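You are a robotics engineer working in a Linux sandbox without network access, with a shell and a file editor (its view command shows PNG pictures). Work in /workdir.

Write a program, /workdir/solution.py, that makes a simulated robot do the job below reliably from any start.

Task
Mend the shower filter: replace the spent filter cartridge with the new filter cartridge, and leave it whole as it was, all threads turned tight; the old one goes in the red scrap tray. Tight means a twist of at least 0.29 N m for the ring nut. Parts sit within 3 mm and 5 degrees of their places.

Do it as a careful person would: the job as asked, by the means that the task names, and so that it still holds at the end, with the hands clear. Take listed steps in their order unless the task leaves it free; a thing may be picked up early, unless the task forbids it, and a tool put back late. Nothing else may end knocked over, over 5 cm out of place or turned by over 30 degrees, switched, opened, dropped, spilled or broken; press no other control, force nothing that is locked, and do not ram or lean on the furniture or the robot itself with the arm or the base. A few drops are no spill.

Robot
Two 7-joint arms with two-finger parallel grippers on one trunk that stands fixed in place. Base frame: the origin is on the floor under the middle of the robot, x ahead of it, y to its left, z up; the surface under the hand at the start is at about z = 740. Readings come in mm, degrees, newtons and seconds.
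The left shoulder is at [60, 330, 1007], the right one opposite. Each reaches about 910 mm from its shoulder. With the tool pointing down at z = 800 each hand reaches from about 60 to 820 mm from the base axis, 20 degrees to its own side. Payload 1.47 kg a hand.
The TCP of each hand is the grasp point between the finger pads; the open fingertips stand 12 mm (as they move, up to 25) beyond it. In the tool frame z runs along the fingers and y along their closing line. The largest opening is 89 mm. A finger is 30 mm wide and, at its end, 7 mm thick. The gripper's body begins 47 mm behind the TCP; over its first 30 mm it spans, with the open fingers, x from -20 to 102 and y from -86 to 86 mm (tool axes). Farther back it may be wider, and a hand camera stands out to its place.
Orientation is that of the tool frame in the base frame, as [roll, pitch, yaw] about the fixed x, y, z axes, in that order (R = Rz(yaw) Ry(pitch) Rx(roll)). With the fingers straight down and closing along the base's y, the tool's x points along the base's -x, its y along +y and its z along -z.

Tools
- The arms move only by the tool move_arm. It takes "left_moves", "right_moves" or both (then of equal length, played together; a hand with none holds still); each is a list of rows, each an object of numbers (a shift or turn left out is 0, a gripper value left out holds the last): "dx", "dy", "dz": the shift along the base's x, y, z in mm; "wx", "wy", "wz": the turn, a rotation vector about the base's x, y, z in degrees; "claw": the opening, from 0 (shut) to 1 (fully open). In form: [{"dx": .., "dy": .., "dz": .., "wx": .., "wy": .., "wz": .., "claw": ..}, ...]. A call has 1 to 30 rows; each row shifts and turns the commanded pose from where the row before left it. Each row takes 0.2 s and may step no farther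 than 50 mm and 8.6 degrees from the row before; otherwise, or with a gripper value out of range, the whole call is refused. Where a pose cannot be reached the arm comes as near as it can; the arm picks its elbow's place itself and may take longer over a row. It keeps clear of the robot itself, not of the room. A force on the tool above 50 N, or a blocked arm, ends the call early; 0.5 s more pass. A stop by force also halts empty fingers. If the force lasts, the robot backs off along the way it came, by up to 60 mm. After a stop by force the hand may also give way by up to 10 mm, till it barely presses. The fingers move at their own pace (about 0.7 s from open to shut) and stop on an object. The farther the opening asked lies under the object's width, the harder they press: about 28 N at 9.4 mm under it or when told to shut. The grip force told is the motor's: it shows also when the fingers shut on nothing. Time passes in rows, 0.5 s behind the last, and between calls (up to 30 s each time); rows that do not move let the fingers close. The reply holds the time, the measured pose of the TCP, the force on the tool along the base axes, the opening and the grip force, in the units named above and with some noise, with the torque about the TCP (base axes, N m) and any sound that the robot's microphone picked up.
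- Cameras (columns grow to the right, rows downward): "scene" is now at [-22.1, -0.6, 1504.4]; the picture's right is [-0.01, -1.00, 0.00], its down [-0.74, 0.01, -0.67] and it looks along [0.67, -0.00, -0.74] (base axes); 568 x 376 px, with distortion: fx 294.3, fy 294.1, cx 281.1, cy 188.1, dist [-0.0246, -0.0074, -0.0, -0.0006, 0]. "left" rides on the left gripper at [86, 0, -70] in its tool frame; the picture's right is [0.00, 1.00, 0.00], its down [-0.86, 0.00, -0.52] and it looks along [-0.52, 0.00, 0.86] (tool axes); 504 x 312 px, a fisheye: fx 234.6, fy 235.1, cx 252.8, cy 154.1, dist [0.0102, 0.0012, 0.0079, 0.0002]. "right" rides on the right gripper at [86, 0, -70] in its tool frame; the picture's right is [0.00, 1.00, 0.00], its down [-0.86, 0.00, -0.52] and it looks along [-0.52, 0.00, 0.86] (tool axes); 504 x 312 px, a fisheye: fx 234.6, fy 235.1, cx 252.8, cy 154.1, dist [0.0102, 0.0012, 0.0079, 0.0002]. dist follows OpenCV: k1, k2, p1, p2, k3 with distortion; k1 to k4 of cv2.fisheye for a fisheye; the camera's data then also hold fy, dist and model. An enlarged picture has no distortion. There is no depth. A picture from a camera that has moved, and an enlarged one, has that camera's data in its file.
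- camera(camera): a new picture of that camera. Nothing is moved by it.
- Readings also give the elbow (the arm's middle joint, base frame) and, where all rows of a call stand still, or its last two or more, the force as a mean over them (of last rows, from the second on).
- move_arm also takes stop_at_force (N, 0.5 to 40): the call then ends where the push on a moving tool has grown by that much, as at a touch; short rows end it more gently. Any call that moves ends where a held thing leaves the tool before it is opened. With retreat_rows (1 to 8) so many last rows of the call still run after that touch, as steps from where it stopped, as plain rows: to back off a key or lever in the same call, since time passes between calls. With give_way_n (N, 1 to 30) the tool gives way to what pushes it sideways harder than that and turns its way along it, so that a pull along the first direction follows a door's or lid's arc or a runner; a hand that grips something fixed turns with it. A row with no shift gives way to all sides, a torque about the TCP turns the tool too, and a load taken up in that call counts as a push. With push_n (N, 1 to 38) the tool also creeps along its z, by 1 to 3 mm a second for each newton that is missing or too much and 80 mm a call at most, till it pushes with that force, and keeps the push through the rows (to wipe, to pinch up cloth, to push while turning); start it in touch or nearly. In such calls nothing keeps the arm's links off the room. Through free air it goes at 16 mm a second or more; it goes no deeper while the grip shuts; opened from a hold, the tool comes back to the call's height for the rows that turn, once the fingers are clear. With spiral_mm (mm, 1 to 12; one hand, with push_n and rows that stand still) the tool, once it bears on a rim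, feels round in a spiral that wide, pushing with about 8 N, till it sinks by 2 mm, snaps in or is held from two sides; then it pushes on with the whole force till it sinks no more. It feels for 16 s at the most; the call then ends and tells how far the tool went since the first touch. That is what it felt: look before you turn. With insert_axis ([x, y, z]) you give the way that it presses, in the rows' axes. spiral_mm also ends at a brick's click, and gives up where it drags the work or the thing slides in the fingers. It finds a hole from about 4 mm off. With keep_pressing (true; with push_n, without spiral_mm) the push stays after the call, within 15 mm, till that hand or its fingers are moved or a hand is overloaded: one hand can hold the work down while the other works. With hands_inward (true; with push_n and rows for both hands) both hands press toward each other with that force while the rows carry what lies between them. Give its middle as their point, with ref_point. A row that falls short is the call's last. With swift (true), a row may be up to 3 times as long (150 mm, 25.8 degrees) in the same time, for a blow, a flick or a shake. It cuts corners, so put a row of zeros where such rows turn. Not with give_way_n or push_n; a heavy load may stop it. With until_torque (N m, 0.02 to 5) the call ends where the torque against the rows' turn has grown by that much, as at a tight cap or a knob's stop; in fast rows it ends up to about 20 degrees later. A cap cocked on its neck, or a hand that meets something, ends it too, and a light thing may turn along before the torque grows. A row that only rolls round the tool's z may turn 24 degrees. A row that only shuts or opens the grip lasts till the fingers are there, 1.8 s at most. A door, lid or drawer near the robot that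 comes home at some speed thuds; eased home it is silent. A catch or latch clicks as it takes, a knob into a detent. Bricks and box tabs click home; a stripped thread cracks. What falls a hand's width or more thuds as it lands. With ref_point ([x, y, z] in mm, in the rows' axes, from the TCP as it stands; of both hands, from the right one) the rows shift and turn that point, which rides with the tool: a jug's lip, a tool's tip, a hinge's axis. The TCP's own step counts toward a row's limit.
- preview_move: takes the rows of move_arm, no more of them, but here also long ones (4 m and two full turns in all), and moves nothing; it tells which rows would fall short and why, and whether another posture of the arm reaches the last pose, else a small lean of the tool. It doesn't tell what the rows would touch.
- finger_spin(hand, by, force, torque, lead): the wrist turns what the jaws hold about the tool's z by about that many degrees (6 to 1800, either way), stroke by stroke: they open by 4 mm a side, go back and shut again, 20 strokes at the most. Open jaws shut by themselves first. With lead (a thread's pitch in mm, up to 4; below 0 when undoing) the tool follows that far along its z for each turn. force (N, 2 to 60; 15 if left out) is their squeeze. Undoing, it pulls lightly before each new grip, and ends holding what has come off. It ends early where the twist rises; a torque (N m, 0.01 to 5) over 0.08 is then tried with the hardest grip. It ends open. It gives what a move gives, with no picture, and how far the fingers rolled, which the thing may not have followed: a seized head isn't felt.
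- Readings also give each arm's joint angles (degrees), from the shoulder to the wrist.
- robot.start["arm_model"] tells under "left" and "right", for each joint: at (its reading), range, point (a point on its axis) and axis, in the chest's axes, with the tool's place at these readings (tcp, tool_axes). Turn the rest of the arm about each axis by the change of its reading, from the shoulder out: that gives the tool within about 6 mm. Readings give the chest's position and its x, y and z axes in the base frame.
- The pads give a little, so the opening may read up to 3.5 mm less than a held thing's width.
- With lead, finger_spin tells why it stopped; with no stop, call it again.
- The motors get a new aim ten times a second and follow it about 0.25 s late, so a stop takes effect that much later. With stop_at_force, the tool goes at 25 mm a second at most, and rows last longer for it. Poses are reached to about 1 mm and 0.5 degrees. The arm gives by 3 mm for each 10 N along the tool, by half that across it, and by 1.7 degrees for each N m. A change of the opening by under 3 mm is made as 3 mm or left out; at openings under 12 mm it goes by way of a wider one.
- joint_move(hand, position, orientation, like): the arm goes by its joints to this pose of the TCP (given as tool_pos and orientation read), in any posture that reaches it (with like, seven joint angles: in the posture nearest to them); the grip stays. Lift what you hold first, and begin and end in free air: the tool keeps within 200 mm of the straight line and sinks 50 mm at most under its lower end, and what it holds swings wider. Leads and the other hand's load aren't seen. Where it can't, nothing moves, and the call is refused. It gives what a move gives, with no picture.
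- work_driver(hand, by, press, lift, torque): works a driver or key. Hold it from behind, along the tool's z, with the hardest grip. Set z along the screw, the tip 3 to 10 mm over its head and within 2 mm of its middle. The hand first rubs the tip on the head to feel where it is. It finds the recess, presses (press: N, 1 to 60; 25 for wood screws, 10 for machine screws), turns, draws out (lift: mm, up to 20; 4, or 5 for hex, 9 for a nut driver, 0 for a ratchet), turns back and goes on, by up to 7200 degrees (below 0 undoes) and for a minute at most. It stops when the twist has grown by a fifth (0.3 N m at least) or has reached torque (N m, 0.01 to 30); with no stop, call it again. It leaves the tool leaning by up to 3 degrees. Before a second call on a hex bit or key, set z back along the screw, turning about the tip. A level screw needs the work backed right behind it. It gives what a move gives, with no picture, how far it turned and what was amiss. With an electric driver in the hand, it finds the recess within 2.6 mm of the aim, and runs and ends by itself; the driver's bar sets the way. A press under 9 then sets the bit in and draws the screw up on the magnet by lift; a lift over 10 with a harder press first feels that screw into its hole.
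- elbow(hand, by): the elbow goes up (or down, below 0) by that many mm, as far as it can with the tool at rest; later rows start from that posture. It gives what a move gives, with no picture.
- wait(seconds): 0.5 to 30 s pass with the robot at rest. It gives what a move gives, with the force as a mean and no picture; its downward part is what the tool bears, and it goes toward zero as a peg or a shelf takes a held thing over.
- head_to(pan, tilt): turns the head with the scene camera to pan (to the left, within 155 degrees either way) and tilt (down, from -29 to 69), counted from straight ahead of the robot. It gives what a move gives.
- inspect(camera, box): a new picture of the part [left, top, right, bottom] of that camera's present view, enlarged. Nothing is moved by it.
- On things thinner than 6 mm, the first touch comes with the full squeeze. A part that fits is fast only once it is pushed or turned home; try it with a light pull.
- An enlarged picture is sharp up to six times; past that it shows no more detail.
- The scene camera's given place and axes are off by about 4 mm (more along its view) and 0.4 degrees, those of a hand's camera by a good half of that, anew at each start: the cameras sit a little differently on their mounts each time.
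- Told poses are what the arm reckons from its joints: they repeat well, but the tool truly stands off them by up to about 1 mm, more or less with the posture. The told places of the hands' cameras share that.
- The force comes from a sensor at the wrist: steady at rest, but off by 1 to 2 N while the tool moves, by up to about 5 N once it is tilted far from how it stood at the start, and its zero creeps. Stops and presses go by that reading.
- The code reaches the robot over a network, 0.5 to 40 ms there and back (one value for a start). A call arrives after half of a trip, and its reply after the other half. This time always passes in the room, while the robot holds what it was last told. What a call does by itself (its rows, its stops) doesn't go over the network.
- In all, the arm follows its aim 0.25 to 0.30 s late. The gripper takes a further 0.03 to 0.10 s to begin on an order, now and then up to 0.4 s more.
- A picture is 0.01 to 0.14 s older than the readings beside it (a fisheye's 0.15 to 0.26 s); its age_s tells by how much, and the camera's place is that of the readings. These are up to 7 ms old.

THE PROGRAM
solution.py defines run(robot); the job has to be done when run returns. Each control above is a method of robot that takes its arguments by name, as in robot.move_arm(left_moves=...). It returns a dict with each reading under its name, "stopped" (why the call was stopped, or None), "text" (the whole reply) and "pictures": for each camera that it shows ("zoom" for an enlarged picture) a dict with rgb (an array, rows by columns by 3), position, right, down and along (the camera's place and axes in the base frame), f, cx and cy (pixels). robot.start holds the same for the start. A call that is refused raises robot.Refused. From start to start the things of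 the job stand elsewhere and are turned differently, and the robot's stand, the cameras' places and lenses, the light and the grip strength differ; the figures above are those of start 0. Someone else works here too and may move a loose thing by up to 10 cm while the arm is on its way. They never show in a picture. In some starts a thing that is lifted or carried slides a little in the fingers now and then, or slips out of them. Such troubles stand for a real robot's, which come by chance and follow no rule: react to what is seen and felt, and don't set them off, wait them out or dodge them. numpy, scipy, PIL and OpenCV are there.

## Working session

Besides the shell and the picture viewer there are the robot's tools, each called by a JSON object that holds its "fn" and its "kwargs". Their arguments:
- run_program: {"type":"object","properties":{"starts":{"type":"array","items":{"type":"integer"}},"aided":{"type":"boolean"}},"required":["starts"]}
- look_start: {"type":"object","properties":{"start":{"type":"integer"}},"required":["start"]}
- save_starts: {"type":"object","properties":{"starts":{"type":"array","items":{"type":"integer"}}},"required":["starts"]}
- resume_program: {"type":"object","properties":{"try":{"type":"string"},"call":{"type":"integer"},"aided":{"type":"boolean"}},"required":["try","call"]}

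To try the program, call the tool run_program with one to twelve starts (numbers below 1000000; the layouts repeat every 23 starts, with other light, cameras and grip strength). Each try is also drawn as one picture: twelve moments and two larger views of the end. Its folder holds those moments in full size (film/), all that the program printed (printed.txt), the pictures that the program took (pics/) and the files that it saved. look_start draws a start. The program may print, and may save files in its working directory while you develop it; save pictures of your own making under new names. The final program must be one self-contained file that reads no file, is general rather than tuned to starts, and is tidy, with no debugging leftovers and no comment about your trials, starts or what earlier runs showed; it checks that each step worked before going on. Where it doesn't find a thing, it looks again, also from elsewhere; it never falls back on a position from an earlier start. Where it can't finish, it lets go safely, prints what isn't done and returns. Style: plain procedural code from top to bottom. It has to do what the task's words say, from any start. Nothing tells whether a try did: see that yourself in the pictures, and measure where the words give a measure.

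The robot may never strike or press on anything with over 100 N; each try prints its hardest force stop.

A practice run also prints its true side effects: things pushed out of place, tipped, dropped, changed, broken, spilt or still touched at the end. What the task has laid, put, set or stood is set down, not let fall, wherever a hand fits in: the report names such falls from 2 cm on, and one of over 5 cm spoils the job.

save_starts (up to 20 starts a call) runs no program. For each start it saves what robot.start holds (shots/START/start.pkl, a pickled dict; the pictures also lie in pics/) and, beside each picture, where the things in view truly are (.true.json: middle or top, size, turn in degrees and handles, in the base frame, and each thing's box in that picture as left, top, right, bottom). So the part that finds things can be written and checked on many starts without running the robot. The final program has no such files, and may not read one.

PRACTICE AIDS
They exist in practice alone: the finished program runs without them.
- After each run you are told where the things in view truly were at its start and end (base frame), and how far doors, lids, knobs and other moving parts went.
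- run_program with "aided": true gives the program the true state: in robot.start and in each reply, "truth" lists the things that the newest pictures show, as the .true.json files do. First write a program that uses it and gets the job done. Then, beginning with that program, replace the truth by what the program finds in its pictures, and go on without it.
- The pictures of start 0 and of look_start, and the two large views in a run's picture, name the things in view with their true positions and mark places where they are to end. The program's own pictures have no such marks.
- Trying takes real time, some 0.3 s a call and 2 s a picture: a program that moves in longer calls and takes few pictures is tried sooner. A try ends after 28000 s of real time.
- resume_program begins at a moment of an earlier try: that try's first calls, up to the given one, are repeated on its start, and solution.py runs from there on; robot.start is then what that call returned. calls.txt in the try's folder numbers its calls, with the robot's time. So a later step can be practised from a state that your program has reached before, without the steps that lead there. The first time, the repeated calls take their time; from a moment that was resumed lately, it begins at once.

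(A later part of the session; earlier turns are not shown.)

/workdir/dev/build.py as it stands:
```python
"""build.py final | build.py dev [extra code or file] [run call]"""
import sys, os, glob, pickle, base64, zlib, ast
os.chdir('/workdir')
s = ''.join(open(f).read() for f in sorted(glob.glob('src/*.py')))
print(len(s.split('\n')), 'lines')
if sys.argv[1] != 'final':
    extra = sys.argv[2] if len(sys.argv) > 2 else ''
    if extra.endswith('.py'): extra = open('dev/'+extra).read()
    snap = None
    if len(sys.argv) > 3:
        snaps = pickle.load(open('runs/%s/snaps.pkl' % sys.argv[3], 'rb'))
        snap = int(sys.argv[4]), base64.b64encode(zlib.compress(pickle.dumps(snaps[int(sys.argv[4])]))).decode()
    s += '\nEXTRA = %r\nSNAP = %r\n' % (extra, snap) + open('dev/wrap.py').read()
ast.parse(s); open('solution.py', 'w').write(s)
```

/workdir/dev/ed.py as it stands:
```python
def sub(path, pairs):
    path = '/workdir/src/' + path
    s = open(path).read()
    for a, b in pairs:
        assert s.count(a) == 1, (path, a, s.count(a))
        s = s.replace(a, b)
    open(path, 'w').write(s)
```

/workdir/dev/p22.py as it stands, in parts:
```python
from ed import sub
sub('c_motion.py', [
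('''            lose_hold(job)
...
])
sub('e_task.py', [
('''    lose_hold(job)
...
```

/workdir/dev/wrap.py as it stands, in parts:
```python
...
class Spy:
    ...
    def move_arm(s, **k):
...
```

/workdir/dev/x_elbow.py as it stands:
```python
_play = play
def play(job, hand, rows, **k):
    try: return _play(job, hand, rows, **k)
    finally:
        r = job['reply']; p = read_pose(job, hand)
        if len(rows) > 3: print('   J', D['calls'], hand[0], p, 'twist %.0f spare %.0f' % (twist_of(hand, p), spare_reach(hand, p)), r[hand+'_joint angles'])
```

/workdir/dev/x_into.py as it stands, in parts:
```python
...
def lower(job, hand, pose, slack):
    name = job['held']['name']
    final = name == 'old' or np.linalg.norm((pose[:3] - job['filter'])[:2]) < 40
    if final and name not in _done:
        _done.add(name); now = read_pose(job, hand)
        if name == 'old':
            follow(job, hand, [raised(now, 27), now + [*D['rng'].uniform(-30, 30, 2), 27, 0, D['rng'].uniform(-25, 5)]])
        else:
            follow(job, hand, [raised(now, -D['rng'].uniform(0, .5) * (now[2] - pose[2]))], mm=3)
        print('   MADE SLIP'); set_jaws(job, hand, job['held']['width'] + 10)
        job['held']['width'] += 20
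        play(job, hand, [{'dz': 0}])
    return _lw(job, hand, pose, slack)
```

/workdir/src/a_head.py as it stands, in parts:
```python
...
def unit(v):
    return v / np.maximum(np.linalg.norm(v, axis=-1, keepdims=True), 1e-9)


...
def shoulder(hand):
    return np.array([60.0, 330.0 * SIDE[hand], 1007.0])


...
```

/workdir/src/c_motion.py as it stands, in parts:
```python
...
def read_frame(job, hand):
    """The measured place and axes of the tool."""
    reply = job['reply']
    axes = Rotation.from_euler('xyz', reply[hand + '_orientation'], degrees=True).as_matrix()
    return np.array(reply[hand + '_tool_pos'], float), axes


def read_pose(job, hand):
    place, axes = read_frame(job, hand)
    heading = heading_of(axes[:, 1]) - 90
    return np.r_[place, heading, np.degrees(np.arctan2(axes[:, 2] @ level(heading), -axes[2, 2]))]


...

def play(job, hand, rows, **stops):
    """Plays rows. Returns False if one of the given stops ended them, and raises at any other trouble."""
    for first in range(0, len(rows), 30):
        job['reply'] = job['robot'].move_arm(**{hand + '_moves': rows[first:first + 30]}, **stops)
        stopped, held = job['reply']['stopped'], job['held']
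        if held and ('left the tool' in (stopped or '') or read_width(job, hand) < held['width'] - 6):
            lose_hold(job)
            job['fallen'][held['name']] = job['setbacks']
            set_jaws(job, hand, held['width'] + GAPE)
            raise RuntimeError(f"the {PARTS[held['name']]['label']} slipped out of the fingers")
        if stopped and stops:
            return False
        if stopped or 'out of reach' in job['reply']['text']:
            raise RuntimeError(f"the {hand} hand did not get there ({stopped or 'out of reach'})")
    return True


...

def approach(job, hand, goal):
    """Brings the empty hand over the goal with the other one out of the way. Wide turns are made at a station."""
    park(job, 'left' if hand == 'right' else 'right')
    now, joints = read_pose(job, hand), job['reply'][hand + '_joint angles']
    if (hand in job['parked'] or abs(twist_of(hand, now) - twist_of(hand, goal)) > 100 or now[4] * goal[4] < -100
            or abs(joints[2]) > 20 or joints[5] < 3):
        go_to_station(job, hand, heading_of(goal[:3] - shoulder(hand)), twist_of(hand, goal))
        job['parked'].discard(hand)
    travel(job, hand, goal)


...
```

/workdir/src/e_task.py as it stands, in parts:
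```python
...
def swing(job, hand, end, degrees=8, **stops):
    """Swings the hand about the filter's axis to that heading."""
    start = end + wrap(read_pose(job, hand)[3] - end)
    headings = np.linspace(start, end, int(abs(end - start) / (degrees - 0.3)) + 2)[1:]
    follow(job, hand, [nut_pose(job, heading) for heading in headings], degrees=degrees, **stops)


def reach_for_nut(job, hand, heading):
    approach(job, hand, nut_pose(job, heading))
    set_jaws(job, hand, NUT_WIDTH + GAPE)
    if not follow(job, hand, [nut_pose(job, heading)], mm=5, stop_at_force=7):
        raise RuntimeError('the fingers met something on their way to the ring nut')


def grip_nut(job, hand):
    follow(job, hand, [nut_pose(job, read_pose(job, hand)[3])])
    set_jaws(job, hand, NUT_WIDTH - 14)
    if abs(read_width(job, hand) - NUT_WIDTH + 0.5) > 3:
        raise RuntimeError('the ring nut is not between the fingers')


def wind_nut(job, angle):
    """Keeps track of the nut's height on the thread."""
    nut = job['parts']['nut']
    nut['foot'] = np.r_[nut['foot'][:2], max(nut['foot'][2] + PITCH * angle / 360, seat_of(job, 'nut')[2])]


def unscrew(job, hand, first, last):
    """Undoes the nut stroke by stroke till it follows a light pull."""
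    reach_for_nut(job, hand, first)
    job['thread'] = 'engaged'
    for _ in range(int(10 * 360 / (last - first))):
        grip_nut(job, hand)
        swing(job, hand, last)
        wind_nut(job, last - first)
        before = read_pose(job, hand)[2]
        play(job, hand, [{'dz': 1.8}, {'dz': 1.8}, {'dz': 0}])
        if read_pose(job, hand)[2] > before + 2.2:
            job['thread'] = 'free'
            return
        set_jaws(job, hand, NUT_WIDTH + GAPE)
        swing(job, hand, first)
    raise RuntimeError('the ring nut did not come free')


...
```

```bash
cd /workdir && grep -E "^   J|unscrew|Setback" runs/080_start3016/log.txt | cut -c1-150 | sed -n '8,200p' | awk 'NR<12 || NR%3!=0' | head -70
```

```text
   J 26 r [ 529.  -157.1 1016.5  -29.8   35.2] twist 50 spare 183 [29.1, -7.5, 1.9, 125.3, -40.1, 51.0, -96.5]
unscrew t=44 right -72 -2
   J 34 r [656.7 -93.3 871.3 -72.   44.9] twist 94 spare 24 [34.6, 51.4, 2.7, 63.7, -44.4, 84.8, -59.0]
   J 36 r [654.8 -92.9 804.4 -72.   44.9] twist 94 spare 40 [34.5, 56.6, 2.3, 65.3, -45.1, 79.7, -54.6]
   J 39 r [ 650.1 -100.5  804.7   -1.8   45.2] twist 23 spare 226 [24.3, 32.1, -3.7, 109.4, -104.3, 15.2, -57.3]
   J 42 r [656.  -93.6 808.3 -72.4  44.7] twist 94 spare 38 [35.0, 56.2, 1.3, 65.2, -44.0, 79.5, -54.9]
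   J 45 r [ 650.9 -100.6  805.    -1.7   45.2] twist 23 spare 226 [25.2, 32.1, -5.0, 109.2, -105.0, 14.3, -56.3]
   J 48 r [653.9 -93.1 808.3 -72.4  45.1] twist 94 spare 39 [35.8, 56.5, 0.2, 64.9, -43.3, 79.9, -55.4]
   J 51 r [ 650.4 -100.5  805.8   -2.    45.3] twist 23 spare 226 [26.7, 32.1, -6.5, 109.3, -103.8, 14.2, -56.6]
   J 54 r [655.8 -93.5 807.9 -72.1  44.9] twist 94 spare 39 [36.2, 56.3, -0.8, 65.3, -42.6, 78.9, -55.8]
   J 57 r [ 650.4 -100.5  805.7   -1.9   45.3] twist 23 spare 226 [27.5, 32.2, -7.5, 109.2, -103.9, 13.7, -56.3]
   J 63 r [ 650.2 -100.6  805.5   -1.9   45.2] twist 23 spare 226 [28.2, 32.3, -8.4, 109.1, -103.8, 13.1, -56.0]
   J 66 r [656.  -93.7 810.2 -72.2  44.8] twist 94 spare 38 [37.1, 56.3, -2.4, 65.0, -41.1, 78.8, -56.6]
   J 72 r [655.4 -94.  811.2 -72.2  45.1] twist 94 spare 38 [37.6, 56.2, -3.1, 65.2, -40.8, 78.8, -56.6]
   J 75 r [ 650.3 -100.4  806.6   -1.8   44.6] twist 23 spare 226 [29.5, 32.3, -10.2, 109.1, -101.7, 11.8, -57.7]
   J 81 r [ 650.3 -100.7  806.6   -1.8   45.2] twist 23 spare 227 [30.3, 32.4, -10.9, 109.1, -103.3, 12.0, -55.8]
   J 84 r [655.3 -93.2 810.1 -72.2  44.8] twist 94 spare 38 [38.1, 56.2, -4.1, 65.2, -39.8, 78.3, -57.1]
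   J 90 r [654.5 -93.1 810.4 -72.3  44.9] twist 94 spare 38 [38.6, 56.0, -4.7, 65.7, -39.4, 78.0, -56.8]
   J 93 r [ 650.6 -100.3  807.2   -1.8   44.8] twist 23 spare 226 [31.4, 32.5, -12.4, 109.0, -101.8, 11.1, -56.9]
   J 99 r [ 650.4 -100.6  807.9   -2.    45.3] twist 23 spare 227 [32.3, 32.4, -13.1, 109.1, -102.8, 11.4, -55.5]
   J 102 r [654.9 -93.8 809.9 -72.5  44.7] twist 94 spare 38 [39.0, 56.3, -5.7, 65.2, -38.4, 77.9, -57.3]
   J 108 r [656.  -93.7 810.9 -72.   44.9] twist 94 spare 38 [39.2, 56.0, -6.0, 65.7, -38.6, 77.4, -57.4]
   J 111 r [ 650.3 -100.6  808.2   -2.3   45. ] twist 24 spare 226 [32.9, 32.5, -13.8, 109.1, -101.1, 11.0, -56.7]
   J 117 r [ 650.2 -100.4  808.4   -1.8   44.8] twist 23 spare 226 [33.2, 32.5, -14.5, 109.0, -101.3, 10.2, -56.7]
   J 120 r [655.1 -94.1 812.  -72.2  45.1] twist 94 spare 38 [39.7, 56.2, -6.8, 65.4, -38.0, 77.8, -57.8]
   J 126 r [654.8 -92.2 812.5 -72.3  45.1] twist 94 spare 37 [40.1, 56.4, -7.3, 65.0, -37.4, 77.9, -58.0]
   J 129 r [ 650.8 -100.4  809.    -2.2   45.2] twist 23 spare 226 [36.2, 32.9, -17.8, 108.8, -101.3, 9.3, -55.2]
   J 135 r [ 650.5 -100.3  809.3   -2.1   45.3] twist 23 spare 227 [38.2, 33.3, -20.2, 108.7, -101.4, 8.2, -54.2]
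   J 138 r [654.8 -93.5 812.3 -72.3  45.1] twist 94 spare 38 [42.0, 56.2, -10.6, 66.0, -34.9, 76.5, -58.8]
   J 144 r [655.  -94.7 812.1 -72.   44.8] twist 94 spare 39 [42.8, 56.3, -12.3, 66.1, -33.3, 76.0, -60.0]
   J 147 r [ 650.2 -100.5  810.2   -1.9   45. ] twist 23 spare 227 [42.5, 34.3, -25.6, 108.4, -100.4, 5.3, -53.4]
   J 153 r [ 650.4 -100.5  810.7   -1.9   45.1] twist 23 spare 227 [44.9, 34.9, -28.5, 108.3, -99.6, 4.2, -53.1]
   J 156 r [655.3 -94.2 812.3 -72.   44.9] twist 94 spare 39 [45.0, 56.5, -16.0, 66.6, -30.6, 74.7, -60.7]
   J 162 r [655.8 -94.1 814.5 -72.1  45.1] twist 94 spare 38 [45.9, 56.9, -17.5, 66.2, -29.3, 74.8, -61.6]
   J 165 r [ 650.4 -100.3  810.4   -1.8   45.1] twist 23 spare 227 [50.9, 37.4, -36.1, 107.5, -99.2, 0.2, -50.4]
   J 171 r [ 651.2 -100.5  811.3   -2.1   45.1] twist 23 spare 226 [56.7, 40.6, -43.7, 106.8, -97.0, -4.2, -48.7]
   J 174 r [654.4 -92.8 813.9 -72.2  45.2] twist 94 spare 37 [49.4, 57.7, -23.2, 66.8, -24.7, 73.5, -63.1]
   J 180 r [654.2 -93.3 814.2 -71.9  45.1] twist 94 spare 39 [49.8, 58.0, -24.1, 66.5, -23.6, 73.7, -64.6]
   J 183 r [ 650.6 -100.5  811.9   -2.1   44.9] twist 23 spare 226 [67.8, 49.6, -59.4, 109.5, -78.6, -15.7, -57.9]
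   J 189 r [ 650.3 -100.6  811.7   -2.2   45. ] twist 23 spare 227 [68.4, 50.5, -60.4, 109.5, -78.4, -16.5, -57.2]
   J 192 r [655.3 -93.  814.7 -71.9  45.1] twist 94 spare 38 [49.6, 57.9, -23.8, 66.6, -24.0, 73.4, -63.9]
   J 198 r [655.5 -93.2 815.8 -72.   45.4] twist 94 spare 37 [49.3, 57.8, -23.1, 66.3, -24.8, 73.9, -63.6]
   J 201 r [ 650.4 -100.5  812.3   -2.1   45.2] twist 23 spare 227 [58.6, 41.7, -46.2, 106.4, -98.6, -5.6, -45.7]
   J 207 r [ 650.6 -100.6  812.8   -1.9   44.8] twist 23 spare 226 [67.6, 49.8, -59.7, 108.5, -81.8, -16.1, -54.7]
   J 210 r [654.5 -92.2 815.  -71.7  45.2] twist 93 spare 39 [50.7, 58.3, -25.4, 66.5, -22.6, 73.3, -65.0]
   J 216 r [654.1 -92.7 815.  -72.   45.2] twist 94 spare 38 [49.6, 57.7, -23.4, 66.8, -24.5, 73.5, -63.6]
   J 219 r [ 650.9 -100.5  813.7   -2.    44.7] twist 23 spare 226 [62.0, 43.7, -51.0, 108.4, -86.5, -9.0, -55.9]
   J 225 r [ 649.9 -100.7  813.5   -2.    45. ] twist 23 spare 227 [59.4, 41.9, -47.4, 106.8, -96.4, -6.5, -47.7]
   J 228 r [ 649.6 -101.   908.8   -2.1   44.9] twist 23 spare 205 [48.0, 21.0, -30.2, 116.6, -63.8, 8.1, -93.7]
   J 231 r [ 658.  -100.9  919.1  -29.3   14.5] twist 50 spare 61 [23.4, 28.9, 1.3, 88.6, -14.9, 54.6, -118.3]
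    work_nut(job, unscrew)
```

```bash
cd /workdir/dev && cat ed.py && cat > p23.py <<'EOF'
from ed import sub
sub('c_motion.py', [
('''        if stopped or 'out of reach' in job['reply']['text']:
            raise RuntimeError(f"the {hand} hand did not get there ({stopped or 'out of reach'})")
    return True
''', '''        if stopped:
            raise RuntimeError(f'the {hand} hand was stopped ({stopped})')
        if 'out of reach' in job['reply']['text']:
            ease_in(job, hand)
            raise RuntimeError(f'the {hand} hand could not reach that far')
    return True
'''),
('''def play(job, hand, rows, **stops):
''', '''def ease_in(job, hand):
    """Gently draws the hand of a stretched arm a little way toward its shoulder, so that it can move again."""
    row = dict(zip(('dx', 'dy', 'dz'), (4 * unit(shoulder(hand) - read_frame(job, hand)[0])).tolist()))
    job['reply'] = job['robot'].move_arm(**{hand + '_moves': [row] * 8}, stop_at_force=5)


def play(job, hand, rows, **stops):
'''),
('''def approach(job, hand, goal):
''', '''def is_well_posed(job, hand):
    """Whether the elbow is up and the wrist is bent the right way, as they are at a station."""
    joints = job['reply'][hand + '_joint angles']
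    return abs(joints[2]) < 20 and joints[5] > 3


def approach(job, hand, goal):
'''),
('''    now, joints = read_pose(job, hand), job['reply'][hand + '_joint angles']
''', '''    now = read_pose(job, hand)
'''),
('''            or abs(joints[2]) > 20 or joints[5] < 3):
''', '''            or not is_well_posed(job, hand)):
'''),
])
sub('e_task.py', [
('''def grip_nut(job, hand):
''', '''def swing_back(job, hand, heading):
    """Takes the open hand to where a stroke begins. The elbow creeps with each stroke; once it has crept too far,
    the hand goes by way of a station."""
    if is_well_posed(job, hand):
        swing(job, hand, heading)
    if not is_well_posed(job, hand):
        reach_for_nut(job, hand, heading)


def grip_nut(job, hand):
'''),
('''        swing(job, hand, first)
    raise''', '''        swing_back(job, hand, first)
    raise'''),
('''        swing(job, hand, last)
    raise''', '''        swing_back(job, hand, last)
    raise'''),
])
EOF
PYTHONPATH=. python3 p23.py && cat x_elbow.py > x_e2.py && cat >> x_e2.py <<'EOF'
_w2 = work
def work(job):
    job['thread'] = 'engaged'; wind_nut(job, 5*360); job['parked'] = {'left'}
    return _w2(job)
EOF
cd .. && grep "== stock" runs/080_start3016/log.txt && python3 dev/build.py dev x_e2.py 080_start3016 25 || python3 dev/build.py dev x_e2.py 080_start3016 $(grep "== stock" runs/080_start3016/log.txt | head -1 | awk '{print $4}')
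```

```text
def sub(path, pairs):
    path = '/workdir/src/' + path
    s = open(path).read()
    for a, b in pairs:
        assert s.count(a) == 1, (path, a, s.count(a))
        s = s.replace(a, b)
    open(path, 'w').write(s)
== stock call 25 t=39 tight
1443 lines
```

{"fn": "resume_program", "kwargs": {"try": "077_start3016", "call": 199, "aided": true}}

```text
start 3016: the program ran to its end; ended at 1225 s after 473 calls; force stops 0; side effects: none; picture: runs/081_start3016/film.png
truly, at the start (base frame, mm): new filter cartridge middle [694.0, -258.0, 776.0], turned -10.0 degrees; strainer ring middle [658.0, -100.0, 862.0], turned -90.0 degrees; clear filter dome middle [658.0, -100.0, 832.0], turned -90.0 degrees; ring nut middle [658.0, -100.0, 785.0], turned -90.0 degrees; spent filter cartridge middle [658.0, -100.0, 829.0], turned -90.0 degrees; scrap top [698.0, 160.0, 744.0], turned -90.0 degrees
truly, at the end (base frame, mm): new filter cartridge middle [657.0, -100.0, 829.0], turned 5.0 degrees; strainer ring middle [657.0, -99.0, 862.0], turned -91.0 degrees; clear filter dome middle [658.0, -99.0, 832.0], turned -96.0 degrees; ring nut middle [658.0, -100.0, 785.0], turned -85.0 degrees; spent filter cartridge middle [700.0, 160.0, 780.0], turned -70.0 degrees; scrap top [698.0, 160.0, 744.0], turned -90.0 degrees
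Done: the cartridge is replaced and the ring nut is tight.
END t=1225 cpu=27 made slips=0
```

```bash
cd /workdir && head -24 runs/081_start3016/log.txt | cut -c1-220; echo ...; awk '/^screw_on/,0' runs/081_start3016/log.txt | grep -E "^   J" | cut -c1-130 | awk 'NR%5==1'
```

```text
== stock call 25 t=342 engaged
   J 27 r [ 526.1 -143.8 1017.3  -40.3   45.8] twist 62 spare 181 [81.5, 85.1, -120.5, 90.7, -116.4, -78.9, 24.4]
   #3 s ident new at [500.   0. 762.] seen 0.00 [436.8  37.2 740.2] tilt 0 head 97 | true [694.0, -258.0, 776.0] tilt 0 err [-257.2  295.2    0.2]
   #4 s ident new at [ 658. -101.  829.] seen 0.08 [661.2 -59.4 740.2] tilt 0 head 99 | true [694.0, -258.0, 776.0] tilt 0 err [-32.8 198.6   0.2]
   #5 s ident new at [ 735. -273.  762.] seen 0.76 [ 693.9 -259.2  740.2] tilt 0 head 104 | true [694.0, -258.0, 776.0] tilt 0 err [-0.1 -1.2  0.2]
   tray [700.5 159.  744.2] [698.0, 160.0, 744.0] {'old': 'filter', 'new': 'table', 'strainer': 'filter', 'dome': 'filter', 'nut': 'filter'}
unscrew t=352 right -72 -2
   J 35 r [656.7 -94.7 873.  -72.   44.9] twist 94 spare 25 [34.3, 51.2, 3.0, 63.9, -44.6, 85.0, -59.2]
   J 37 r [655.1 -93.4 811.7 -72.   44.9] twist 94 spare 39 [34.3, 56.0, 2.7, 65.1, -45.2, 80.4, -55.2]
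   J 40 r [ 650.5 -100.6  811.9   -2.    45.1] twist 23 spare 227 [23.4, 31.1, -2.8, 109.8, -102.6, 15.4, -59.4]
   J 43 r [654.8 -92.7 815.  -72.1  44.8] twist 94 spare 37 [34.8, 55.4, 1.8, 65.5, -44.5, 80.1, -55.1]
   J 46 r [ 651.  -100.7  812.2   -1.9   45.4] twist 23 spare 227 [24.5, 31.2, -4.1, 109.7, -103.3, 14.9, -58.3]
   J 49 r [655.  -93.2 815.2 -72.1  44.9] twist 94 spare 37 [35.5, 55.8, 0.7, 64.8, -43.5, 80.3, -56.1]
   J 52 r [ 650.1 -100.7  812.3   -2.2   45.1] twist 23 spare 227 [25.4, 31.1, -5.1, 109.8, -102.5, 14.4, -58.3]
   J 55 r [655.4 -92.7 816.3 -72.2  44.8] twist 94 spare 37 [35.9, 56.2, -0.2, 63.9, -42.4, 80.7, -57.1]
   J 58 r [ 651.2 -100.7  812.9   -2.2   45. ] twist 23 spare 226 [26.5, 31.2, -6.4, 109.7, -101.1, 14.0, -59.4]
   J 61 r [ 649.4 -101.   872.1   -2.4   44.7] twist 24 spare 215 [25.3, 23.2, -5.1, 113.6, -84.9, 14.6, -77.1]
   J 62 r [ 658.1 -100.5  920.5  -28.7   15.3] twist 50 spare 63 [13.9, 29.2, 13.5, 88.8, -23.0, 55.3, -114.1]
   #6 r nut seen 0.52 [ 657.7 -100.6  784.6] tilt 0.0 moved [-0.3  0.3  0.4] | true [658.0, -100.0, 793.0] tilt 0 err [-0.3 -0.6  0.6]
== stock call 63 t=407 free
   J 64 r [ 526.9 -150.7 1016.8  -28.7   15.1] twist 50 spare 124 [10.1, -2.3, 15.7, 114.2, -13.7, 60.2, -119.5]
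   #9 s ident new at [ 694. -259.  776.] seen 0.77 [ 694.1 -259.3  740.2] tilt 0 head 143 | true [694.0, -258.0, 776.0] tilt 0 err [ 0.1 -1.3  0.2]
   tray [700.5 159.  744.2] [698.0, 160.0, 744.0] {'old': 'filter', 'new': 'table', 'strainer': 'filter', 'dome': 'filter', 'nut': 'filter'}
pick_up t=412 dome right [650.8 -98.  851.3 -22.   35. ] twist 43 hold 54
...
   J 256 r [ 650.4 -100.1  922.2   -1.8   45. ] twist 23 spare 200 [34.1, 17.8, -14.3, 115.7, -68.4, 13.2, -92.9]
   J 265 r [ 524.9 -148.1 1016.6   -2.1   44.6] twist 23 spare 263 [43.4, -16.9, -18.2, 139.6, -60.4, 27.0, -105.7]
   J 277 r [655.6 -93.2 812.9 -71.9  45. ] twist 94 spare 38 [36.2, 55.9, -0.6, 65.2, -42.8, 79.5, -56.3]
   J 289 r [ 649.9 -100.7  811.9   -2.    45.2] twist 23 spare 228 [29.3, 31.5, -9.7, 109.6, -101.9, 12.7, -57.7]
   J 302 r [655.9 -93.4 811.6 -72.1  44.6] twist 94 spare 38 [37.6, 56.0, -3.3, 65.3, -40.3, 78.4, -57.0]
   J 314 r [ 650.2 -101.2  810.5   -2.    45.2] twist 23 spare 227 [33.2, 32.1, -14.4, 109.3, -101.6, 10.7, -56.2]
   J 327 r [655.7 -93.7 810.  -71.9  45.1] twist 94 spare 39 [40.1, 56.3, -7.4, 65.6, -37.5, 77.2, -58.0]
   J 339 r [ 650.  -100.9  809.9   -2.    44.9] twist 23 spare 227 [39.4, 33.4, -21.9, 108.8, -100.0, 7.1, -55.2]
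   J 348 r [655.5 -92.7 809.  -71.9  44.9] twist 94 spare 39 [35.8, 56.2, 0.0, 65.3, -43.3, 79.2, -55.5]
   J 360 r [ 650.5 -100.8  808.7   -2.2   45. ] twist 23 spare 226 [27.3, 31.7, -7.3, 109.5, -101.7, 13.9, -58.6]
   J 373 r [655.3 -93.  808.2 -71.9  45. ] twist 94 spare 39 [38.4, 56.2, -4.4, 65.7, -40.0, 77.6, -56.8]
   J 385 r [ 650.1 -101.1  807.9   -2.    44.8] twist 23 spare 226 [34.4, 32.7, -15.9, 109.0, -101.0, 9.8, -56.4]
   J 398 r [655.2 -92.2 806.3 -72.2  44.6] twist 94 spare 38 [41.2, 56.7, -9.4, 65.6, -35.5, 76.2, -58.4]
   J 406 r [651.3 -99.4 806.   -2.   44.9] twist 23 spare 224 [26.2, 32.2, -6.0, 109.1, -102.3, 14.2, -58.3]
   J 419 r [655.8 -93.5 806.8 -71.9  44.8] twist 94 spare 39 [36.4, 56.3, -1.1, 65.3, -42.3, 78.7, -56.0]
   J 431 r [ 650.3 -101.4  804.9   -2.2   45.2] twist 23 spare 226 [30.6, 32.6, -11.2, 109.0, -103.3, 12.3, -55.3]
   J 477 r [649.7 -99.9 805.   -6.8  45.3] twist 28 spare 221 [32.3, 32.5, -11.2, 109.7, -95.7, 16.1, -58.0]
```

```bash
cd /workdir && sed 's/if len(rows) > 3: print/print/' dev/x_e2.py > dev/x_e3.py && cat >> dev/x_e3.py <<'EOF'
def next_step(job): return False
EOF
python3 dev/build.py dev x_e3.py 080_start3016 25
```

```text
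1443 lines
```

{"fn": "resume_program", "kwargs": {"try": "077_start3016", "call": 198, "aided": true}}

```text
start 3016: the program ran to its end; ended at 354 s after 13 calls; force stops 0; side effects: none; picture: runs/082_start3016/film.png
truly, at the start (base frame, mm): new filter cartridge middle [694.0, -258.0, 776.0], turned -10.0 degrees; strainer ring middle [658.0, -100.0, 862.0], turned -90.0 degrees; clear filter dome middle [658.0, -100.0, 832.0], turned -90.0 degrees; ring nut middle [658.0, -100.0, 785.0], turned -90.0 degrees; spent filter cartridge middle [658.0, -100.0, 829.0], turned -90.0 degrees; scrap top [698.0, 160.0, 744.0], turned -90.0 degrees
truly, at the end (base frame, mm): new filter cartridge middle [694.0, -258.0, 776.0], turned -10.0 degrees; strainer ring middle [658.0, -100.0, 862.0], turned -90.0 degrees; clear filter dome middle [658.0, -100.0, 832.0], turned -90.0 degrees; ring nut middle [658.0, -100.0, 792.0], turned 1.0 degrees; spent filter cartridge middle [658.0, -100.0, 829.0], turned -90.0 degrees; scrap top [698.0, 160.0, 744.0], turned -90.0 degrees
Setback: the right hand could not reach that far.
Not done: the new cartridge is not in its place; the spent cartridge is not in the scrap tray; the r
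END t=353 cpu=2 made slips=0
```

{"fn": "resume_program", "kwargs": {"try": "077_start3016", "call": 223, "aided": true}}

```text
start 3016: the program ran to its end; ended at 379 s after 6 calls; force stops 0; side effects: none; picture: runs/083_start3016/film.png
truly, at the start (base frame, mm): new filter cartridge middle [694.0, -258.0, 776.0], turned -10.0 degrees; strainer ring middle [658.0, -100.0, 862.0], turned -90.0 degrees; clear filter dome middle [658.0, -100.0, 832.0], turned -90.0 degrees; ring nut middle [658.0, -100.0, 785.0], turned -90.0 degrees; spent filter cartridge middle [658.0, -100.0, 829.0], turned -90.0 degrees; scrap top [698.0, 160.0, 744.0], turned -90.0 degrees
truly, at the end (base frame, mm): new filter cartridge middle [694.0, -258.0, 776.0], turned -10.0 degrees; strainer ring middle [658.0, -100.0, 862.0], turned -90.0 degrees; clear filter dome middle [658.0, -100.0, 832.0], turned -90.0 degrees; ring nut middle [658.0, -100.0, 792.0], turned 1.0 degrees; spent filter cartridge middle [658.0, -100.0, 829.0], turned -90.0 degrees; scrap top [698.0, 160.0, 744.0], turned -90.0 degrees
Not done: the new cartridge is not in its place; the spent cartridge is not in the scrap tray; the r
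END t=378 cpu=2 made slips=0
```

```bash
cd /workdir && for r in 082 083; do head -24 runs/${r}_start3016/log.txt | cut -c1-240; echo; done
```

```text
== stock call 25 t=340 engaged
      t=342 right [649.3, -96.0, 894.6] F [-1.0, -0.9, 2.8] ['right hand out of reach, approached as far as the arm can: row 5 (row 5: the arm is stretched; short by 9.0 mm']
   J 27 r [ 620.  -106.9  899.1  -40.1   45.6] twist 62 spare 152 [64.2, 94.7, -117.2, 63.0, -104.0, -78.1, 43.0]
Setback: the right hand could not reach that far.
== stock call 27 t=344 engaged
   J 28 r [ 619.9 -107.5  919.9  -40.1   45.6] twist 62 spare 145 [63.2, 92.4, -118.0, 61.0, -105.0, -79.5, 42.6]
   J 29 r [ 525.  -145.2 1016.6  -40.1   45.6] twist 62 spare 182 [81.8, 85.2, -120.6, 91.6, -116.0, -78.8, 23.8]
   #6 s ident new at [500.   0. 762.] seen 0.00 [436.6  38.7 740.2] tilt 0 head 0 | true [694.0, -258.0, 776.0] tilt 0 err [-257.4  296.7    0.2]
   #7 s ident new at [ 658. -101.  829.] seen 0.08 [661.2 -59.4 740.2] tilt 0 head 94 | true [694.0, -258.0, 776.0] tilt 0 err [-32.8 198.6   0.2]
   #8 s ident new at [ 735. -273.  762.] seen 0.75 [ 693.8 -259.2  740.2] tilt 0 head 97 | true [694.0, -258.0, 776.0] tilt 0 err [-0.2 -1.2  0.2]
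   tray [700.5 159.  744.2] [698.0, 160.0, 744.0] {'old': 'filter', 'new': 'table', 'strainer': 'filter', 'dome': 'filter', 'nut': 'filter'}
Not done: the new cartridge is not in its place; the spent cartridge is not in the scrap tray; the ring nut is not tight.

== stock call 25 t=369 engaged
   #3 s ident new at [500.   0. 762.] seen 0.00 [520.4  12.9 740.2] tilt 0 head 0 | true [694.0, -258.0, 776.0] tilt 0 err [-173.6  270.9    0.2]
   #4 s ident new at [ 658. -101.  829.] seen 0.08 [661.4 -59.4 740.2] tilt 0 head 139 | true [694.0, -258.0, 776.0] tilt 0 err [-32.6 198.6   0.2]
   #5 s ident new at [ 735. -273.  762.] seen 0.76 [ 693.9 -259.2  740.2] tilt 0 head 115 | true [694.0, -258.0, 776.0] tilt 0 err [-0.1 -1.2  0.2]
   tray [700.5 160.5 744.2] [698.0, 160.0, 744.0] {'old': 'filter', 'new': 'table', 'strainer': 'filter', 'dome': 'filter', 'nut': 'filter'}
Not done: the new cartridge is not in its place; the spent cartridge is not in the scrap tray; the ring nut is not tight.
```

```bash
cd /workdir && tail -9 runs/083_start3016/calls.txt; for r in 076_start3009 077_start3020; do echo $r; ls runs/$r/pics | grep png | tr '\n' ' ' | cut -c1-300; echo; awk '{ if ($4!="move_arm") printf "%s:%s:%s ", $1, $2, substr($4,1,1); }' runs/$r/calls.txt | fold -w 220; echo; done
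```

```text
221 367.2 s move_arm
222 367.9 s move_arm
223 368.7 s move_arm
224 378.0 s joint_move
225 378.0 s inspect
226 378.0 s inspect
227 378.1 s inspect
228 378.6 s inspect
229 379.1 s inspect
076_start3009
000_left.png 000_right.png 000_scene.png 002_scene.png 003_left.png 004_right.png 008_zoom.png 009_zoom.png 010_zoom.png 014_zoom.png 016_zoom.png 023_zoom.png 025_zoom.png 027_zoom.png 030_zoom.png 033_zoom.png 034_zoom.png 035_zoom.png 037_zoom.png 038_zoom.png 265_zoom.png 268_zoom.png 269_zoom.p

1:1.1:h 2:1.1:c 3:1.1:c 4:1.1:c 5:3.5:j 6:6.6:j 7:6.6:i 8:6.6:i 9:6.7:i 10:8.9:j 12:15.4:i 14:17.4:i 16:24.0:j 17:25.8:j 19:31.0:i 21:33.0:i 23:35.6:i 25:38.1:i 27:43.0:j 28:43.0:i 29:43.0:i 30:43.2:i 31:43.8:i 32:44.3:i
 33:46.8:j 224:392.6:j 226:397.8:i 228:403.3:j 229:403.3:i 230:403.4:i 231:403.5:i 232:409.5:j 235:416.0:i 237:418.0:i 242:429.2:i 244:432.6:i 250:441.3:i 252:445.9:j 253:445.9:i 254:445.9:i 255:446.0:i 256:446.6:i 257:4
46.9:i 258:449.6:j 260:454.9:i 262:460.7:j 263:460.7:i 264:461.3:i 265:468.5:j 268:474.8:i 270:476.6:i 275:484.4:i 277:488.4:i 283:496.3:i 285:500.8:j 286:500.8:i 287:500.8:i 288:500.9:i 289:501.5:i 290:501.8:i 291:502.4
:i 292:506.0:j 295:513.7:i 297:515.8:i 302:523.6:i 304:528.3:i 310:535.9:i 312:541.1:j 313:541.1:i 314:541.1:i 315:541.3:i 316:541.8:i 317:542.4:i 318:542.7:i 319:543.3:i 320:546.5:j 323:553.8:i 325:558.2:i 330:565.0:i 3
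32:569.9:i 338:580.0:i 341:585.6:j 342:585.6:i 343:585.6:i 344:585.8:i 345:586.2:i 346:586.5:i 347:587.1:i 348:590.3:j 351:593.8:i 353:599.2:i 358:605.8:i 360:609.4:i 366:618.9:i 368:623.4:j 369:623.4:i 370:623.4:i 371:6
23.5:i 372:624.0:i 373:624.6:i 374:628.8:j 377:633.4:i 379:637.5:i 384:644.7:i 386:648.1:i 395:671.1:i 398:676.7:j 399:676.7:i 400:676.7:i 401:676.9:i 402:677.3:i 403:677.5:i 404:679.6:j 406:684.8:i 408:689.7:j 409:689.8
:i 410:692.2:j 412:697.4:i 684:1212.2:j 686:1217.4:i 688:1223.0:j 689:1223.0:i 690:1223.0:i 691:1223.1:i 
077_start3020
000_left.png 000_right.png 000_scene.png 002_scene.png 003_left.png 004_right.png 008_zoom.png 009_zoom.png 010_zoom.png 015_zoom.png 022_zoom.png 024_zoom.png 027_zoom.png 029_zoom.png 033_zoom.png 034_zoom.png 035_zoom.png 036_zoom.png 037_zoom.png 290_zoom.png 294_zoom.png 295_zoom.png 296_zoom.p

1:1.1:h 2:1.1:c 3:1.1:c 4:1.2:c 5:3.4:j 6:6.3:j 7:6.3:i 8:6.3:i 9:6.4:i 10:8.6:j 13:16.7:i 15:24.3:j 16:25.9:j 18:31.5:i 20:33.7:i 22:36.5:i 24:39.1:i 26:44.4:j 27:44.4:i 28:44.5:i 29:44.6:i 30:45.1:i 31:45.6:i 32:47.8:j
 247:422.4:j 249:428.0:i 251:433.1:j 252:433.1:i 253:433.2:i 254:433.3:i 255:437.9:j 258:444.8:i 260:446.9:i 265:458.2:i 267:461.6:i 273:470.7:i 275:474.9:j 276:474.9:i 277:474.9:i 278:475.1:i 279:475.8:i 280:476.0:i 281
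:478.0:j 283:483.6:i 285:489.0:j 286:489.0:i 287:489.6:i 288:495.3:j 291:502.0:i 293:503.9:i 298:511.8:i 300:515.6:i 306:523.9:i 308:527.6:j 309:527.7:i 310:527.7:i 311:527.8:i 312:528.3:i 313:528.5:i 314:529.1:i 315:531
.8:j 318:538.3:i 320:541.5:i 325:549.4:i 327:554.1:i 333:561.9:i 335:569.0:j 336:569.1:i 337:569.1:i 338:569.2:i 339:569.6:i 340:570.1:i 341:570.4:i 342:570.9:i 343:573.3:j 347:582.0:i 349:586.4:i 354:593.3:i 356:596.2:i
 362:606.3:i 364:611.7:j 365:611.8:i 366:611.8:i 367:611.9:i 368:612.2:i 369:612.4:i 370:612.9:i 371:615.8:j 374:619.7:i 376:624.9:i 381:631.6:i 383:635.4:i 389:645.0:i 391:649.9:j 392:649.9:i 393:650.0:i 394:650.1:i 395
:650.4:i 396:650.8:i 397:654.3:j 400:659.8:i 402:663.8:i 407:671.1:i 409:674.5:i 417:695.0:i 419:700.1:j 420:700.1:i 421:700.1:i 422:700.3:i 423:700.6:i 424:700.8:i 425:702.6:j 427:708.2:i 429:714.2:j 430:714.2:i 431:717
.1:j 433:722.7:i 720:1298.3:j 722:1303.9:i 724:1309.8:j 725:1309.8:i 726:1309.9:i 727:1310.0:i 
```

```bash
cd /workdir && sed -n 384,396p runs/076_start3009/calls.txt | tr '\n' ';'; echo; sed -n 407,418p runs/077_start3020/calls.txt | tr '\n' ';'; echo; cat dev/x_low.py; cat > solution.py <<'EOF'
def show(r):
    print(r['time_s'], r['right_tool_pos'], r['right_orientation'], r['right_wrist_force'], r['right_ft_torque'], r['right_gripper_width'], r['right_gripper_force'], [l[:150] for l in r['text'].split('\n') if not l.startswith(('left_','right_','time_s','chest','head pan','right joints','left joints'))])
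def run(robot):
    show(robot.start)
    for f in (3.5, 6, 9):
        z = (robot.start if f == 3.5 else r)['right_tool_pos'][2]
        n = int((z - 797) / 2) + 1
        for first in range(0, n, 30):
            r = robot.move_arm(right_moves=[{'dz': -(z - 797) / n}] * min(30, n - first), stop_at_force=f); show(r)
            if r['stopped']: break
        if r['right_tool_pos'][2] < 815: break
EOF
```

```text
384 644.7 s inspect;385 648.1 s move_arm;386 648.1 s inspect;387 649.2 s move_arm;388 650.2 s move_arm;389 656.7 s move_arm;390 663.1 s move_arm;391 665.2 s move_arm;392 668.0 s move_arm;393 669.3 s move_arm;394 671.1 s move_arm;395 671.1 s inspect;396 672.1 s move_arm;
407 671.1 s inspect;408 674.5 s move_arm;409 674.5 s inspect;410 675.6 s move_arm;411 676.5 s move_arm;412 683.1 s move_arm;413 689.5 s move_arm;414 692.1 s move_arm;415 693.3 s move_arm;416 695.0 s move_arm;417 695.0 s inspect;418 698.2 s move_arm;
_f = follow
def follow(job, hand, poses, **k):
    out = _f(job, hand, poses, **k)
    if k.get('mm') == 2:
        print('      low', k, out, read_pose(job, hand), job['reply'][hand+'_wrist_force'], job['reply'][hand+'_ft_torque'])
        if job['held']['name'] == 'dome':
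            zoom(job, hand, held_pose(job)[0], 50); zoom(job, 'scene', held_pose(job)[0], 50)
            print('      ', D['n'], [(n, D['last'][NAMES[n]]['centre'], D['last'][NAMES[n]]['tilt']) for n in ('dome', 'nut') if NAMES[n] in D['last']])
    return out
def screw_on(*a): raise SystemExit
```

{"fn": "resume_program", "kwargs": {"try": "076_start3009", "call": 388}}

```text
start 3009: the program ran to its end; ended at 667 s after 4 calls; force stops 1, the hardest at 50 N; side effects: sf dome is still touched; picture: runs/084_start3009/film.png
truly, at the start (base frame, mm): new filter cartridge middle [736.0, -369.0, 776.0], turned 14.0 degrees; strainer ring middle [658.0, -100.0, 862.0], turned -90.0 degrees; clear filter dome middle [658.0, -100.0, 832.0], turned -90.0 degrees; ring nut middle [658.0, -100.0, 785.0], turned -90.0 degrees; spent filter cartridge middle [658.0, -100.0, 829.0], turned -90.0 degrees; scrap top [698.0, 160.0, 744.0], turned -90.0 degrees
truly, at the end (base frame, mm): new filter cartridge middle [659.0, -99.0, 829.0], turned 66.0 degrees; strainer ring middle [660.0, -99.0, 862.0], turned -32.0 degrees; clear filter dome middle [660.0, -100.0, 834.0], turned -78.0 degrees; ring nut middle [658.0, -100.0, 793.0], turned -80.0 degrees; spent filter cartridge middle [697.0, 159.0, 780.0], turned -70.0 degrees; scrap top [698.0, 160.0, 744.0], turned -90.0 degrees; shower filter leaflet middle [924.0, -41.0, 873.0], turned -95.0 degrees; red scrap tray middle [698.0, 160.0, 752.0], turned -90.0 degrees
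650.2 [651.1, -96.0, 976.6] [180.0, 34.8, 158.4] [-0.2, -0.6, -1.7] [0.03, -0.12, 0.07] 43.2 27.7 []
656.7 [651.5, -96.3, 917.1] [180.0, 34.8, 158.4] [-0.1, -0.7, -1.6] [0.05, -0.1, 0.11] 43.2 28.1 []
663.1 [653.2, -94.7, 863.1] [179.4, 35.3, 158.3] [0.3, -0.9, -1.5] [-0.02, -0.06, 0.07] 42.3 27.8 ['stops so far: 1, the hardest at 50 N', 'stopped in row 30 (right hand): the force on the tool passed its limit at 50 N (the readings are from after the stop); the commanded pose is now the m']
665.7 [652.9, -95.9, 849.0] [179.6, 35.5, 158.3] [-0.2, -1.8, -0.7] [-0.05, -0.11, 0.08] 42.3 27.8 ['stops so far: 1, the hardest at 50 N', "stopped in row 11 (right hand): the force on the tool changed by as much as was asked; the commanded pose now lies on the row's line, as far along as "]
667.1 [652.7, -95.6, 848.9] [179.8, 35.6, 158.4] [0.2, -2.7, -0.7] [-0.15, -0.22, 0.07] 42.3 27.8 ['stops so far: 1, the hardest at 50 N', "stopped in row 4 (right hand): the force on the tool changed by as much as was asked; the commanded pose now lies on the row's line, as far along as t"]
```

{"fn": "resume_program", "kwargs": {"try": "077_start3020", "call": 411}}

```text
start 3020: the program ran to its end; ended at 694 s after 5 calls; force stops 0; side effects: sf dome is still touched; picture: runs/085_start3020/film.png
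truly, at the start (base frame, mm): new filter cartridge middle [820.0, -86.0, 776.0], turned -18.0 degrees; strainer ring middle [708.0, -150.0, 862.0], turned -90.0 degrees; clear filter dome middle [708.0, -150.0, 832.0], turned -90.0 degrees; ring nut middle [708.0, -150.0, 785.0], turned -90.0 degrees; spent filter cartridge middle [708.0, -150.0, 829.0], turned -90.0 degrees; scrap top [748.0, 110.0, 744.0], turned -90.0 degrees
truly, at the end (base frame, mm): new filter cartridge middle [708.0, -149.0, 829.0], turned -20.0 degrees; strainer ring middle [709.0, -149.0, 862.0], turned -89.0 degrees; clear filter dome middle [708.0, -150.0, 839.0], turned -93.0 degrees; ring nut middle [708.0, -150.0, 793.0], turned 20.0 degrees; spent filter cartridge middle [749.0, 112.0, 780.0], turned -63.0 degrees; scrap top [748.0, 110.0, 744.0], turned -90.0 degrees; red scrap tray middle [748.0, 110.0, 752.0], turned -90.0 degrees; shower filter leaflet middle [995.0, -147.0, 873.0], turned -83.0 degrees
676.5 [698.1, -144.6, 977.2] [179.8, 35.1, 152.5] [0.1, -0.8, -0.8] [0.1, -0.02, 0.07] 43.1 27.4 []
683.1 [698.6, -144.4, 917.0] [179.8, 35.1, 152.5] [-0.7, -1.2, -0.5] [0.17, -0.09, 0.13] 43.1 27.9 []
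689.6 [698.5, -144.1, 858.6] [-180.0, 35.0, 152.5] [-0.3, -1.0, 1.7] [0.0, 0.02, 0.07] 43.1 27.7 []
690.8 [698.7, -144.2, 858.5] [179.9, 35.1, 152.5] [0.8, -1.0, 0.2] [0.03, -0.06, 0.09] 43.1 27.8 ["stopped in row 3 (right hand): the force on the tool changed by as much as was asked; the commanded pose now lies on the row's line, as far along as t"]
692.1 [699.2, -144.4, 858.0] [179.8, 35.2, 152.4] [0.4, -1.5, 0.0] [0.13, -0.16, 0.11] 43.1 28.1 ["stopped in row 4 (right hand): the force on the tool changed by as much as was asked; the commanded pose now lies on the row's line, as far along as t"]
693.7 [699.3, -144.9, 857.6] [179.6, 35.4, 152.3] [2.4, -0.9, -0.9] [0.07, -0.32, 0.09] 43.1 27.9 ["stopped in row 5 (right hand): the force on the tool changed by as much as was asked; the commanded pose now lies on the row's line, as far along as t"]
```

```bash
cd /workdir/dev && cat > p24.py <<'EOF'
from ed import sub
sub('c_motion.py', [("(4 * unit(shoulder(hand)", "(1.5 * unit(shoulder(hand)"), ("[row] * 8}", "[row] * 20}")])
EOF
PYTHONPATH=. python3 p24.py && cd .. && python3 dev/build.py final && awk '{ if (length($0)>120) print FNR": "length($0) }' solution.py; diff dev/final_v4.py solution.py; cp solution.py dev/final_v5.py
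```

```text
1443 lines
405a406,411
> def ease_in(job, hand):
>     """Gently draws the hand of a stretched arm a little way toward its shoulder, so that it can move again."""
>     row = dict(zip(('dx', 'dy', 'dz'), (1.5 * unit(shoulder(hand) - read_frame(job, hand)[0])).tolist()))
>     job['reply'] = job['robot'].move_arm(**{hand + '_moves': [row] * 20}, stop_at_force=5)
> 
> 
418,419c424,428
<         if stopped or 'out of reach' in job['reply']['text']:
<             raise RuntimeError(f"the {hand} hand did not get there ({stopped or 'out of reach'})")
---
>         if stopped:
>             raise RuntimeError(f'the {hand} hand was stopped ({stopped})')
>         if 'out of reach' in job['reply']['text']:
>             ease_in(job, hand)
>             raise RuntimeError(f'the {hand} hand could not reach that far')
547a557,562
> def is_well_posed(job, hand):
>     """Whether the elbow is up and the wrist is bent the right way, as they are at a station."""
>     joints = job['reply'][hand + '_joint angles']
>     return abs(joints[2]) < 20 and joints[5] > 3
> 
> 
551c566
<     now, joints = read_pose(job, hand), job['reply'][hand + '_joint angles']
---
>     now = read_pose(job, hand)
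553c568
<             or abs(joints[2]) > 20 or joints[5] < 3):
---
>             or not is_well_posed(job, hand)):
1238a1254,1262
> def swing_back(job, hand, heading):
>     """Takes the open hand to where a stroke begins. The elbow creeps with each stroke; once it has crept too far,
>     the hand goes by way of a station."""
>     if is_well_posed(job, hand):
>         swing(job, hand, heading)
>     if not is_well_posed(job, hand):
>         reach_for_nut(job, hand, heading)
> 
> 
1266c1290
<         swing(job, hand, first)
---
>         swing_back(job, hand, first)
1313c1337
<         swing(job, hand, last)
---
>         swing_back(job, hand, last)
```

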